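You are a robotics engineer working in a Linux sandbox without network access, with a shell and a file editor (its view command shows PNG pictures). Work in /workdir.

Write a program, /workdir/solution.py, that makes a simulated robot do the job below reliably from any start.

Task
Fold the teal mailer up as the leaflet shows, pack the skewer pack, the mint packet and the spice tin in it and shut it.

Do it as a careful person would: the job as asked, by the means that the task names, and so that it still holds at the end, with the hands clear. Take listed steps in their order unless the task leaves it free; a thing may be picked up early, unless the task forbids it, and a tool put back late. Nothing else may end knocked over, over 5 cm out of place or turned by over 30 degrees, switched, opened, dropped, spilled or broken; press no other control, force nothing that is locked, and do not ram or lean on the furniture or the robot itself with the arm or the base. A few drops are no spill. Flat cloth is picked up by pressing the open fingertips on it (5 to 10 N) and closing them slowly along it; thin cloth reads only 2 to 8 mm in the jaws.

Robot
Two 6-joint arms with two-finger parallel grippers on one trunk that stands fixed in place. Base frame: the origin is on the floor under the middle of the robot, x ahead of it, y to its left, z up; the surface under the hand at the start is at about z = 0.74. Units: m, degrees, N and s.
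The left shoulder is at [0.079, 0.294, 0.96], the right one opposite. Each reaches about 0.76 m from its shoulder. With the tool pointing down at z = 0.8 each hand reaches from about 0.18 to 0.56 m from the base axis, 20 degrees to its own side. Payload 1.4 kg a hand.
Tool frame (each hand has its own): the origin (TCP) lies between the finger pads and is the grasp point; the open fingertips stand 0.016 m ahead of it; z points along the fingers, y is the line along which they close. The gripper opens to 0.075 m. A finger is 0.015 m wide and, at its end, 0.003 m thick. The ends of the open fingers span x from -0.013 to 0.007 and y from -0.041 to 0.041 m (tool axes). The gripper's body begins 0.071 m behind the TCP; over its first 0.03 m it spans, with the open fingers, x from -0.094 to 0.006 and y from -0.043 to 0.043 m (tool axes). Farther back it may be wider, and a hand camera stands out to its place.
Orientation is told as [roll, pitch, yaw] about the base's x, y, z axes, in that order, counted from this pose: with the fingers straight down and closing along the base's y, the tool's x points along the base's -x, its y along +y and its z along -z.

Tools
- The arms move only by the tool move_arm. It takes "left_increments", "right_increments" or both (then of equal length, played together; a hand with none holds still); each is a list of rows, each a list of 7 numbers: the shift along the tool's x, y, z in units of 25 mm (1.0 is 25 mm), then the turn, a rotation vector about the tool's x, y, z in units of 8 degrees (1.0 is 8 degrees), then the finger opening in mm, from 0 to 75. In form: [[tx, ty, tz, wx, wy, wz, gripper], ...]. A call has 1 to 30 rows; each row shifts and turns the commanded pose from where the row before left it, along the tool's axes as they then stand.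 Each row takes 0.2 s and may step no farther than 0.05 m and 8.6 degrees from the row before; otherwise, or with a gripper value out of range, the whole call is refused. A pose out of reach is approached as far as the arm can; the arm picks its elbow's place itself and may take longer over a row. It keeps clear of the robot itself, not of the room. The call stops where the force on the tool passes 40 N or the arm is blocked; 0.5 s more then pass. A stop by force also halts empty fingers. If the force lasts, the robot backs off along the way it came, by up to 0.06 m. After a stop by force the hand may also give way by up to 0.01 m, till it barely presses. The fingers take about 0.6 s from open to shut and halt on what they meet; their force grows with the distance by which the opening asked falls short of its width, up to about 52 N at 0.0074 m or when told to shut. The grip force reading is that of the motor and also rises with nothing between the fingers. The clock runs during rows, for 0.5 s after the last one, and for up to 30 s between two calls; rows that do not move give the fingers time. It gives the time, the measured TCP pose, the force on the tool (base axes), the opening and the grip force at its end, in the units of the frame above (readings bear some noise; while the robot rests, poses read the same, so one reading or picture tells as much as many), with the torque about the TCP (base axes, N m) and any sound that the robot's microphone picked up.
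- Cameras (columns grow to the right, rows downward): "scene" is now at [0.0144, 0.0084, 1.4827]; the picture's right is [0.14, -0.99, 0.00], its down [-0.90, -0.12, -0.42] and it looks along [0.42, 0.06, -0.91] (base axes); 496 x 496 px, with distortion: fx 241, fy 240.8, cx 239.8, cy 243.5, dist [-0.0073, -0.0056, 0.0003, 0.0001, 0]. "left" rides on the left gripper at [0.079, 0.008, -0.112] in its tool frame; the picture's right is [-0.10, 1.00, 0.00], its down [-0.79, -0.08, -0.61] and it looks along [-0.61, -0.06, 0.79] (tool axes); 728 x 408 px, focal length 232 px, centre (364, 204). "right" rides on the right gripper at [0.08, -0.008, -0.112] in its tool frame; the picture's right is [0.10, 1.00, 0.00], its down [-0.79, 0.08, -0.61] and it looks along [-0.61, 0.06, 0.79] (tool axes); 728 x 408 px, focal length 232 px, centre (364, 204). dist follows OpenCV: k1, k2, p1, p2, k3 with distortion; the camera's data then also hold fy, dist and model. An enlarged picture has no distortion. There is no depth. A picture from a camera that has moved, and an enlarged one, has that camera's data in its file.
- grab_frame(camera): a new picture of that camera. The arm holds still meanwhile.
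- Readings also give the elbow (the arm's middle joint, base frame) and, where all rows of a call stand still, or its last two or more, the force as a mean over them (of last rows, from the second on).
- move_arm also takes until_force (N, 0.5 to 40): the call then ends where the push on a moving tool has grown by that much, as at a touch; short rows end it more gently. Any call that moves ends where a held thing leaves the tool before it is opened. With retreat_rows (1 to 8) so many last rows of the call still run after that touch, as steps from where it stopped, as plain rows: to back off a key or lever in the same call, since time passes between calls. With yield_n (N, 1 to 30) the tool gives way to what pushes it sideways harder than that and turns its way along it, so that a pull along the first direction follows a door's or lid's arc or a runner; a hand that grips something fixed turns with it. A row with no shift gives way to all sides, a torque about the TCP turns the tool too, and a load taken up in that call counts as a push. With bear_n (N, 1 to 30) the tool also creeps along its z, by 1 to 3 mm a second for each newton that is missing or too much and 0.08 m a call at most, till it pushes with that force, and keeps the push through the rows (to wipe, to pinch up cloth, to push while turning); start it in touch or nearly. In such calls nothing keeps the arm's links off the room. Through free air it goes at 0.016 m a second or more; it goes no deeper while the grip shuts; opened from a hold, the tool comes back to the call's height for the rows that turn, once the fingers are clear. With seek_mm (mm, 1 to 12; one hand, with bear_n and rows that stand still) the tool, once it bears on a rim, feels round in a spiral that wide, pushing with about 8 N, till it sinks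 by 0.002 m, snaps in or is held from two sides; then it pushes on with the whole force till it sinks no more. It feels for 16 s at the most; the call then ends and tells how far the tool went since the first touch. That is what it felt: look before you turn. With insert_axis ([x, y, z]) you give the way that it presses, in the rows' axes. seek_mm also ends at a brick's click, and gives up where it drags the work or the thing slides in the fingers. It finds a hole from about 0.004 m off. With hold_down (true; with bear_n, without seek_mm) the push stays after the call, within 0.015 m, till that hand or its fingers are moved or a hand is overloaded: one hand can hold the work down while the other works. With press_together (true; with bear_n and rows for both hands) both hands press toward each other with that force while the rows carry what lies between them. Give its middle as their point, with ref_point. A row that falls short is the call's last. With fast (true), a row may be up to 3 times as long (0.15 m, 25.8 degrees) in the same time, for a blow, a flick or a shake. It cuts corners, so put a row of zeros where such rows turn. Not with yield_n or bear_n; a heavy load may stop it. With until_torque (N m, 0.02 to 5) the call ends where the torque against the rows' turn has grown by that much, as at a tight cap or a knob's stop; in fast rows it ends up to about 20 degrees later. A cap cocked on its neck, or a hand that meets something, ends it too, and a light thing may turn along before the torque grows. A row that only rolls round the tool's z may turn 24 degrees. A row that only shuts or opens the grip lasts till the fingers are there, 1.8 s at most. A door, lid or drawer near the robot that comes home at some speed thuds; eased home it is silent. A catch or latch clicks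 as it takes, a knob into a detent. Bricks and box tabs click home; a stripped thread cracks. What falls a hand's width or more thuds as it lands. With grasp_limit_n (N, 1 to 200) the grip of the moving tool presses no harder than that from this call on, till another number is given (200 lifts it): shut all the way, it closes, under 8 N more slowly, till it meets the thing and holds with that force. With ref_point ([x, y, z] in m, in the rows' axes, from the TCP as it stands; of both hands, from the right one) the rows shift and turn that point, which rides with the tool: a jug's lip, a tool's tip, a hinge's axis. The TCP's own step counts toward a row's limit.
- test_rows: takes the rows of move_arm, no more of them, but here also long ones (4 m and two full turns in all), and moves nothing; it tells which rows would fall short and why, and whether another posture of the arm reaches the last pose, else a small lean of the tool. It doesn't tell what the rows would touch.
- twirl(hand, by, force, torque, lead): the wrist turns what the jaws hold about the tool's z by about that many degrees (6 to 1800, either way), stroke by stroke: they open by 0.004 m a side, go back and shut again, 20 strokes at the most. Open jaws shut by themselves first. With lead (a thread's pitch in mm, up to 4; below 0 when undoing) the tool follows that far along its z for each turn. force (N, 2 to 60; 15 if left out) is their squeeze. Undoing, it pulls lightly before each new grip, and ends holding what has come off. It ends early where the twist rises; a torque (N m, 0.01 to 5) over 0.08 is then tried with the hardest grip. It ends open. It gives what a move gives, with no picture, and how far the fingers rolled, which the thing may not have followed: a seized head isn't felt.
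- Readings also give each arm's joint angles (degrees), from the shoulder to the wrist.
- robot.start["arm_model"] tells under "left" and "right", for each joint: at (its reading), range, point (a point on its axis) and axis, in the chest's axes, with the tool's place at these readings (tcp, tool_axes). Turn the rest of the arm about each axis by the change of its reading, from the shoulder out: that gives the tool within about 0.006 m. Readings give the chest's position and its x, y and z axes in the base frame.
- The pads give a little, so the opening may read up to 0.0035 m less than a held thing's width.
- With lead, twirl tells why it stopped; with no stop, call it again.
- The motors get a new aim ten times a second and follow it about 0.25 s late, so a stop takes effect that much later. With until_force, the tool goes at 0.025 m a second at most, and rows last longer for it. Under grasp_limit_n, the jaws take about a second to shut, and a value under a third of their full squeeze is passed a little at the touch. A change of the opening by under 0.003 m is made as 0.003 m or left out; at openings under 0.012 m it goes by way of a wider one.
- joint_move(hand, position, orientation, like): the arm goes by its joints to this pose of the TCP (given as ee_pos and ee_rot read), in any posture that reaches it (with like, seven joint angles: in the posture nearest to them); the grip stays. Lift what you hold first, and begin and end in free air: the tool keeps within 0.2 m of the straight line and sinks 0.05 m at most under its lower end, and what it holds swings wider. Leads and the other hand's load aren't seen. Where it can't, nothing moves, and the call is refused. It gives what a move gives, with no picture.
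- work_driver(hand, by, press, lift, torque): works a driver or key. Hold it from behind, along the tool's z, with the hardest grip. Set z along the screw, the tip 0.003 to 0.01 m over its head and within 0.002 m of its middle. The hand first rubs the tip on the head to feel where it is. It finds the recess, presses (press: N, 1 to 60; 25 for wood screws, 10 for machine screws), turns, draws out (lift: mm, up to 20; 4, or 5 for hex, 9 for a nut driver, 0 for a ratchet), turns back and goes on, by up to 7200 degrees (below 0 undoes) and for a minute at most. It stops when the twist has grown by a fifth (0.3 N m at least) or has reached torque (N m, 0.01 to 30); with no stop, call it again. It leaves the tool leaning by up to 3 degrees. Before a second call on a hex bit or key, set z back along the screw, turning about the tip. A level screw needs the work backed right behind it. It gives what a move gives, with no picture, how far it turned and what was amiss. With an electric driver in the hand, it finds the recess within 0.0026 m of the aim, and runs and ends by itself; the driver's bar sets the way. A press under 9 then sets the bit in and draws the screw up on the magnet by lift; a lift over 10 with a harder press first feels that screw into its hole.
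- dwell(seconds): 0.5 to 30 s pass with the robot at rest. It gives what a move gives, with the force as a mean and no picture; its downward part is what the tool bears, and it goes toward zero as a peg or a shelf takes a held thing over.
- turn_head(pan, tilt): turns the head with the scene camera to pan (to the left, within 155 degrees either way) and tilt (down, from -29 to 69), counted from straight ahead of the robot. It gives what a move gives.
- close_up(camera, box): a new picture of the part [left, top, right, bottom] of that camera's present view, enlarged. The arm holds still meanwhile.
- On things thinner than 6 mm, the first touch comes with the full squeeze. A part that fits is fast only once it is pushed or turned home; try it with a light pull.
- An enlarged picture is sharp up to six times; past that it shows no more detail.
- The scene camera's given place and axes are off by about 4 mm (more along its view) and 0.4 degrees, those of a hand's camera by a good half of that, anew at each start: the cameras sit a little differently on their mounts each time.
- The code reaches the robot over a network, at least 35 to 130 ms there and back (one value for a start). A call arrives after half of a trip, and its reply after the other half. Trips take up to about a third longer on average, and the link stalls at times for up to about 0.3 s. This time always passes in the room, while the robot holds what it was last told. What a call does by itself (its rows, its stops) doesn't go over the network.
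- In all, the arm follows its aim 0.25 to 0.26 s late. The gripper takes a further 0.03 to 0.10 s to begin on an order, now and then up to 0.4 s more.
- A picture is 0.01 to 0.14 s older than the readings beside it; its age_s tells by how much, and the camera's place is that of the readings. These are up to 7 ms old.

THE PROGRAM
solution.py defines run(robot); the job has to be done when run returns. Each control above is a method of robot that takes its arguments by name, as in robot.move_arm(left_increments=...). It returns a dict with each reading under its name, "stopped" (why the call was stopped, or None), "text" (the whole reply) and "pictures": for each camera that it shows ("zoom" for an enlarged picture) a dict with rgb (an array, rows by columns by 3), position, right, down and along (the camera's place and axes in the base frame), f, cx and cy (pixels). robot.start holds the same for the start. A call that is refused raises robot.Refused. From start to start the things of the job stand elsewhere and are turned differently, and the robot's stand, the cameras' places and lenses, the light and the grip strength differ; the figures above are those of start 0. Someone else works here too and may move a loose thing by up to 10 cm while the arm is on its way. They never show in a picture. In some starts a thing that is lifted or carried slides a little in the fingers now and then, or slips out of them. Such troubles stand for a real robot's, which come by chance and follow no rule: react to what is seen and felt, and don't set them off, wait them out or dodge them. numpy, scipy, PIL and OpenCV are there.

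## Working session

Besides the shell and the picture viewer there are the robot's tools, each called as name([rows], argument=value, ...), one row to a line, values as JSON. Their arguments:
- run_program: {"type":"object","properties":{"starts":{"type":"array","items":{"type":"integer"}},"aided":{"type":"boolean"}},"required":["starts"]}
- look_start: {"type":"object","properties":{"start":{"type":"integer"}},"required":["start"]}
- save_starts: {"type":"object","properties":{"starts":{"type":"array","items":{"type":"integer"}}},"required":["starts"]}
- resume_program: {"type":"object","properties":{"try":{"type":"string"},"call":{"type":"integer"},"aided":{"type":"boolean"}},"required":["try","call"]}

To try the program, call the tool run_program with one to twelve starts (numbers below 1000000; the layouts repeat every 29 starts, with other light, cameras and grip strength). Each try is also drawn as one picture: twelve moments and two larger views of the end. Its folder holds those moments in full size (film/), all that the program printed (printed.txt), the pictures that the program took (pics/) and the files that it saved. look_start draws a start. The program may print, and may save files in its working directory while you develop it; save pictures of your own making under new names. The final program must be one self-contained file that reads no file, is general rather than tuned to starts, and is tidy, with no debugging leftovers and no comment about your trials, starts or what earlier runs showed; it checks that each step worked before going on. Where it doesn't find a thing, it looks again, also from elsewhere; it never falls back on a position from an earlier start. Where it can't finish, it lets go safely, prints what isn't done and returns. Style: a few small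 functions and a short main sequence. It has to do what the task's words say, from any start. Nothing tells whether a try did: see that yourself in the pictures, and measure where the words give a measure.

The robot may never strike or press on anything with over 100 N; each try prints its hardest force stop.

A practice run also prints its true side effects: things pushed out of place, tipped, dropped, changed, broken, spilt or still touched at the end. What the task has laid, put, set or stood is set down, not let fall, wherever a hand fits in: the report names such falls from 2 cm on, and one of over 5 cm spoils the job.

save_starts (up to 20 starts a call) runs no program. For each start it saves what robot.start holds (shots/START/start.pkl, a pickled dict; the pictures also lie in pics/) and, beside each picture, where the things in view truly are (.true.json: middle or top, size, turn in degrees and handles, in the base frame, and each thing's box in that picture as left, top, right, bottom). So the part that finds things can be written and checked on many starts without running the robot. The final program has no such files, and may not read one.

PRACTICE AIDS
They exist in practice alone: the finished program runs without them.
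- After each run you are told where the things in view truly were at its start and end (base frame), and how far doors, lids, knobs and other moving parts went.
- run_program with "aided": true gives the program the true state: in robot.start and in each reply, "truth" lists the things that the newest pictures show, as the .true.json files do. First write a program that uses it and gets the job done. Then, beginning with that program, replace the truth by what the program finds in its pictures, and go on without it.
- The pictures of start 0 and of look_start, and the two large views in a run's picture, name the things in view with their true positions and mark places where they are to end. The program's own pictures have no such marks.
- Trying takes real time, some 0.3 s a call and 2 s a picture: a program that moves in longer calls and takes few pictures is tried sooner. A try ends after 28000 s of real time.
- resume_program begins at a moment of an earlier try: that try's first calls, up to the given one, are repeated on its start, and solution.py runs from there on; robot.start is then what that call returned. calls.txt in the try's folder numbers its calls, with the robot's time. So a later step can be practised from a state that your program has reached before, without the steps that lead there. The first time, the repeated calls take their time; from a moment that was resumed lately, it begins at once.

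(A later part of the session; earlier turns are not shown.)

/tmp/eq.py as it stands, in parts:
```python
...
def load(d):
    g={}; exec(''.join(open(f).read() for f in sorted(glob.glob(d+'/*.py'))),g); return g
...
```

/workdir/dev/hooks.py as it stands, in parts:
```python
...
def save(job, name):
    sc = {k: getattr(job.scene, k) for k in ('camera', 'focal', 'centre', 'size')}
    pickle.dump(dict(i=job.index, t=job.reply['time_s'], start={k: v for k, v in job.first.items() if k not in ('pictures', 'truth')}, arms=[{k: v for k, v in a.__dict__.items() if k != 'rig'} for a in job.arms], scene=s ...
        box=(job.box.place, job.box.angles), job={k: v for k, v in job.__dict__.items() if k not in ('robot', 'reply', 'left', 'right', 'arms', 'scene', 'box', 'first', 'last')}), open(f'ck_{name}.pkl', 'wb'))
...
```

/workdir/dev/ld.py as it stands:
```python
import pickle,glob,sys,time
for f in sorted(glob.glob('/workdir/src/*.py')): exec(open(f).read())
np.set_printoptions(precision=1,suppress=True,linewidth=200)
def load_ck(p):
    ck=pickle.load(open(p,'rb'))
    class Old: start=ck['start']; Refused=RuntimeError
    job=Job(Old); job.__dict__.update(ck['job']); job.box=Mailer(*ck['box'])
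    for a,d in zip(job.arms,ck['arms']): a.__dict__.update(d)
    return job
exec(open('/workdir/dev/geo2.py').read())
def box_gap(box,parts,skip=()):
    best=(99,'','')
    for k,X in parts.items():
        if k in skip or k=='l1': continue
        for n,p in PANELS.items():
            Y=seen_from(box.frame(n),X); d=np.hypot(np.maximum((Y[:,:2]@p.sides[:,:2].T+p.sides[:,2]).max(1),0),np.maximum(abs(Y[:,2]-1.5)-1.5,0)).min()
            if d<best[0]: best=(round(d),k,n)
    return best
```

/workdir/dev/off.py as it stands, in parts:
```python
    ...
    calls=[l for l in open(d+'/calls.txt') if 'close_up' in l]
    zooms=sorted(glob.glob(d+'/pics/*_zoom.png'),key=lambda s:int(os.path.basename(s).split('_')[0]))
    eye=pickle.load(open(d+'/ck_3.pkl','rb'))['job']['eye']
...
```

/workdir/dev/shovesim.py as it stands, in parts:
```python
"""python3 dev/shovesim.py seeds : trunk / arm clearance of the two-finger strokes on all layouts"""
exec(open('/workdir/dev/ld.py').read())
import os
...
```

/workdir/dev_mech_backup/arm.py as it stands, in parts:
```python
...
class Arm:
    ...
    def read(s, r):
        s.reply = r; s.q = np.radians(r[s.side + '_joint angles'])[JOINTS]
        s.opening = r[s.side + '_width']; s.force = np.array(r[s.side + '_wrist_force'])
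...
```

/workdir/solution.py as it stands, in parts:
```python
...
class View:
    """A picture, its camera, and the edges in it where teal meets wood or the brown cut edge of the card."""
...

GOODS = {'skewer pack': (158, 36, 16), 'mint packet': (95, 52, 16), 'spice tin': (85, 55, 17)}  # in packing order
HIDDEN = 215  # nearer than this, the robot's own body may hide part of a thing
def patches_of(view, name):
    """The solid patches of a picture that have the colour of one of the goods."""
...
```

View /tmp/m.png

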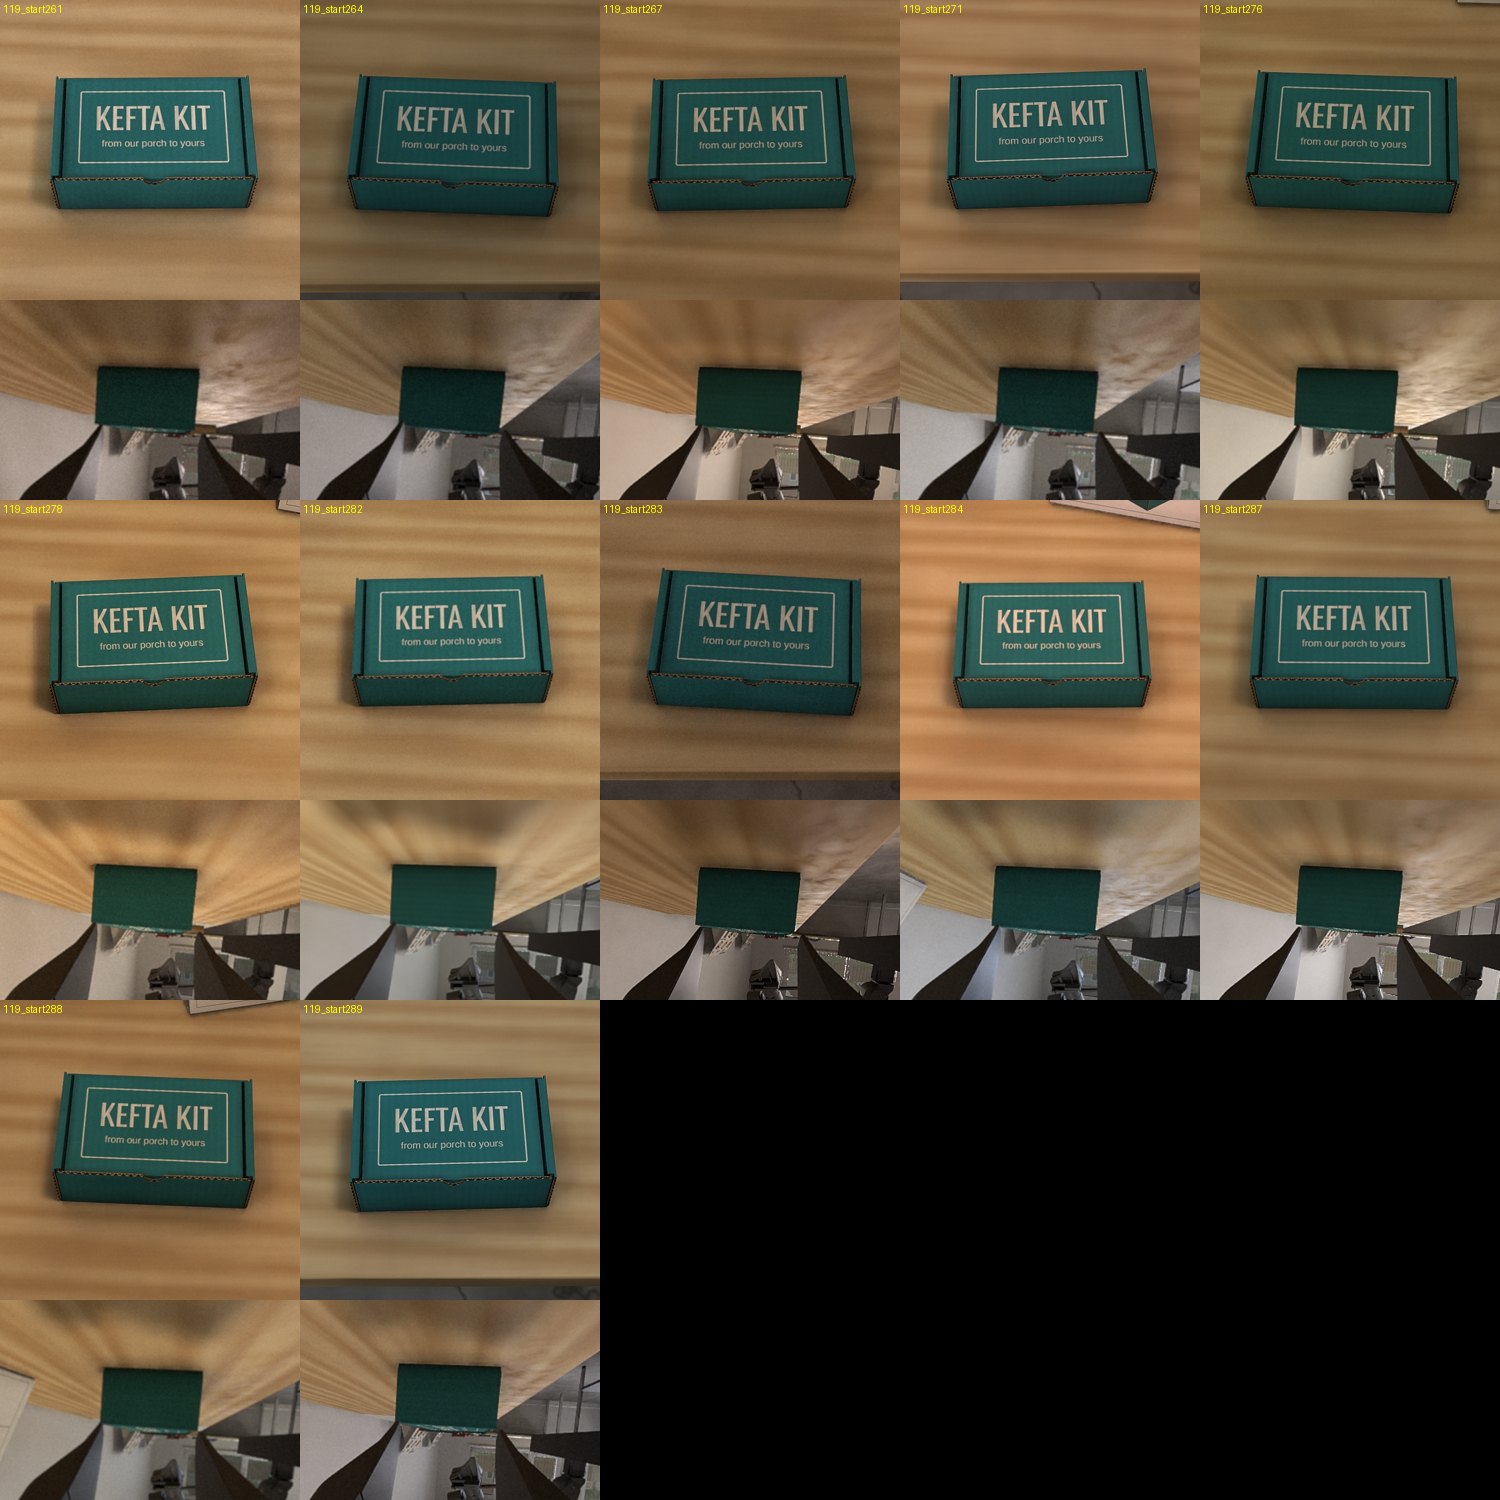

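```bash
cd /workdir && cat > /tmp/g.py <<'E'
exec(open('/workdir/dev/ld.py').read())
import json
from PIL import Image,ImageDraw
R=sorted(glob.glob('runs/119*')); W=250; im=Image.new('RGB',(6*W,4*W))
for i,d in enumerate(R):
    Z=sorted(glob.glob(d+'/pics/*_zoom.png'),key=lambda f:int(f.split('/')[-1].split('_')[0]))
    best=None
    for f in Z[-40:]:
        j=json.load(open(f[:-4]+'.json')); v=View({**j,'rgb':np.array(Image.open(f).convert('RGB'))})
        m=patches_of(v,'spice tin'); h,w=m.shape; a=m[h//3:2*h//3,w//3:2*w//3].mean()
        if j['f']>1800 and a>0.25: best=f
    x,y=(i%6)*W,(i//6)*2*W
    if best: im.paste(Image.open(best).resize((W,W)),(x,y))
    im.paste(Image.open(sorted(glob.glob(d+'/film/*.png'))[-1]).crop((60,130,440,380)).resize((W,W)),(x,y+W))
    ImageDraw.Draw(im).text((x+3,y+3),d[5:],fill='yellow')
im.save('/tmp/m.png')
E
python3 /tmp/g.py; cmp solution.py solution_119.txt && cmp solution.py runs/119_start289/solution.py && echo same; wc solution.py; grep -n -E "open\(|pickle|truth|^import|^from|print\(" solution.py; grep -n -i -E "#.*(start [0-9]|run[0-9]|trial|debug|todo|earlier)" solution.py; head -14 solution.py
```

```text
same
 1876 10651 85251 solution.py
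6:import re
7:from contextlib import suppress
8:from functools import partial
9:from itertools import product
11:import cv2
12:import numpy as np
13:from scipy.ndimage import binary_fill_holes
14:from scipy.optimize import least_squares
15:from scipy.spatial import cKDTree
16:from scipy.spatial.transform import Rotation
956:def footprint(*boxes, margin=0):
1001:    place, card = job.goods[name], footprint(job.box)
1040:    return 10 * clash(footprint(box, margin=margin), obstacles(job)) + 300 * (-6 - margin < inside < 14 + margin)
1064:                   key=lambda bow: 5 * clash(footprint(*way(bow), margin=8), blocked) + np.linalg.norm(bow)))
1125:        taken = footprint(*way[1:], margin=12) | stencil([box.point(HANDS_ROOM) for box in (way[-1], Mailer(HOME))])
1856:        print(trouble)
1874:            print('Not done:', ', '.join(step[0] for step in STEPS[number:]))
1876:    print('The mailer is folded, packed and shut.')
"""Folds the teal mailer, packs the three goods in it and shuts it.

Lengths are in mm, forces in N, angles in degrees (joints and rotation vectors in radians). Poses are 4 x 4 matrices
in the base frame. The mailer's own axes, from the middle of its base: u toward the lid, v to the left, h up.
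"""
import re
from contextlib import suppress
from functools import partial
from itertools import product

import cv2
import numpy as np
from scipy.ndimage import binary_fill_holes
from scipy.optimize import least_squares
```

View /tmp/m.png

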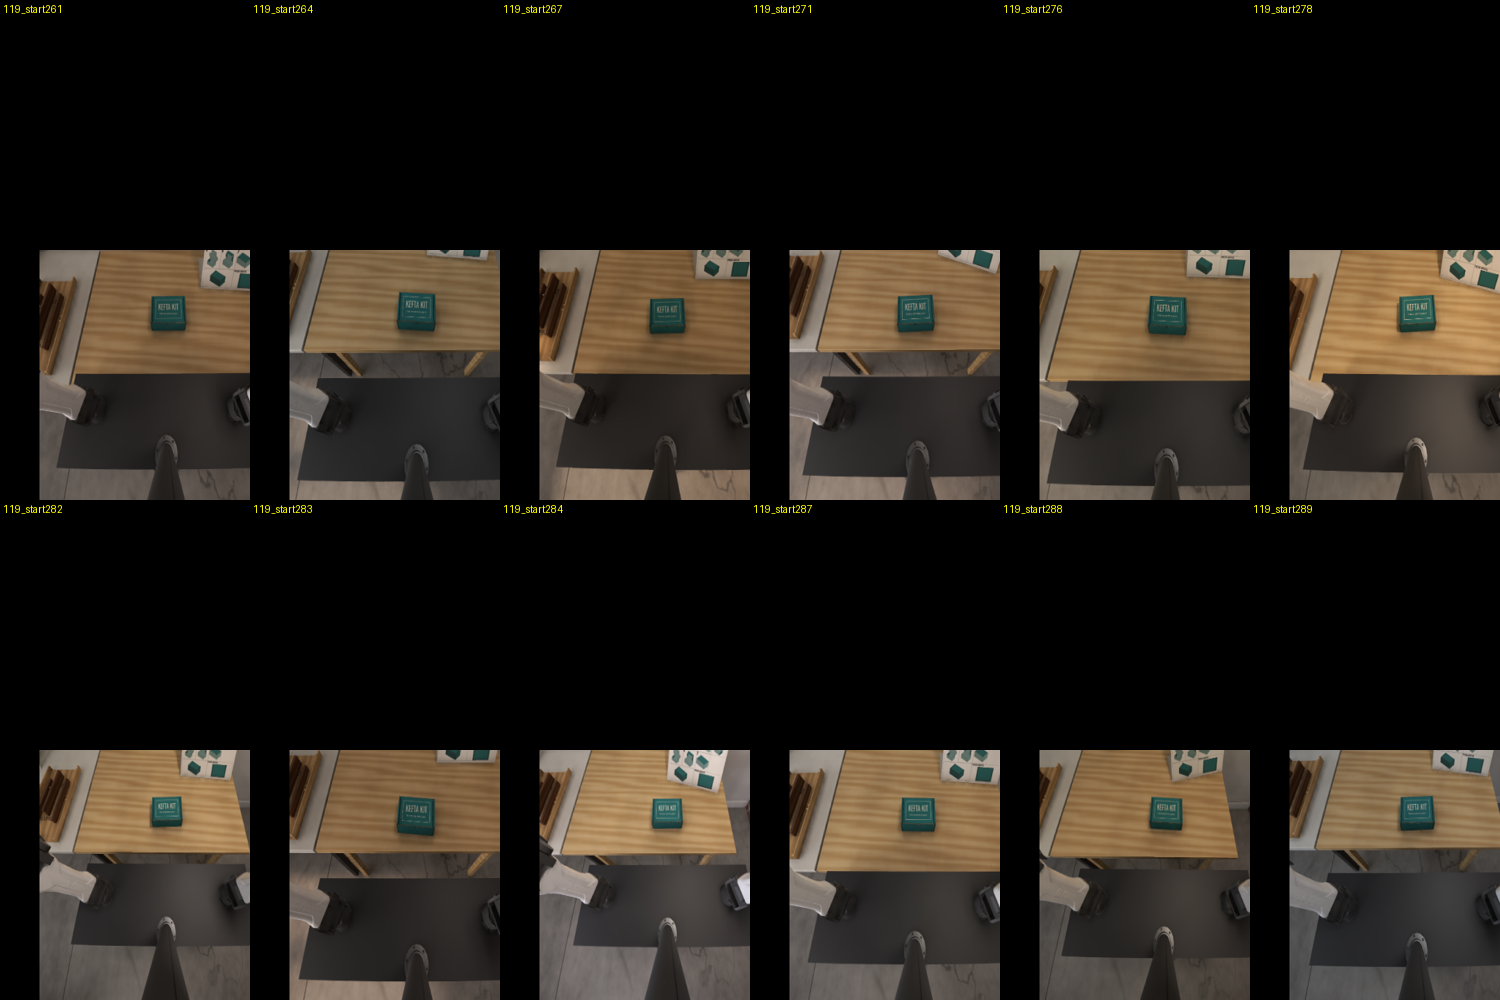

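```bash
cd /workdir && cat > /tmp/g.py <<'E'
exec(open('/workdir/dev/ld.py').read())
import json
from PIL import Image,ImageDraw
R=sorted(glob.glob('runs/119*')); W=340; im=Image.new('RGB',(4*W,3*W))
for i,d in enumerate(R):
    Z=sorted(glob.glob(d+'/pics/*_zoom.png'),key=lambda f:int(f.split('/')[-1].split('_')[0])); S=[]
    for f in Z[-40:]:
        j=json.load(open(f[:-4]+'.json')); v=View({**j,'rgb':np.array(Image.open(f).convert('RGB'))})
        m=patches_of(v,'spice tin'); h,w=m.shape
        S.append((m[h//4:3*h//4,w//4:3*w//4].mean()*((v.teal>0.5).mean()>0.3),f))
    x,y=(i%4)*W,(i//4)*W
    im.paste(Image.open(max(S)[1]).resize((W,W)),(x,y)); ImageDraw.Draw(im).text((x+3,y+3),d[5:],fill='yellow')
im.save('/tmp/m.png')
E
python3 /tmp/g.py
```

```text
(no output)
```

View /tmp/m.png

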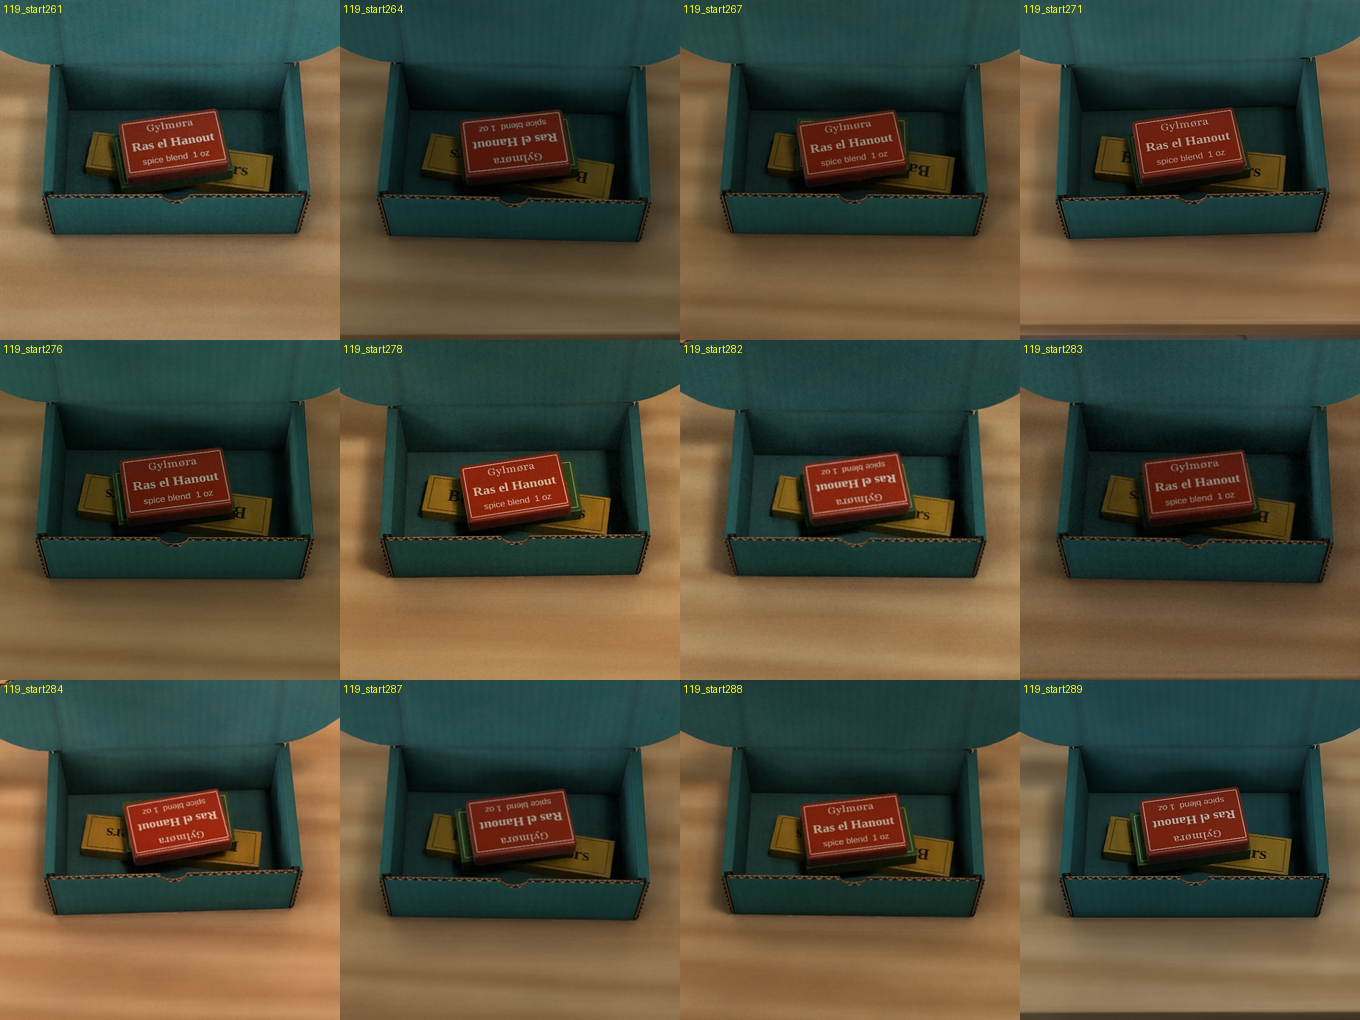

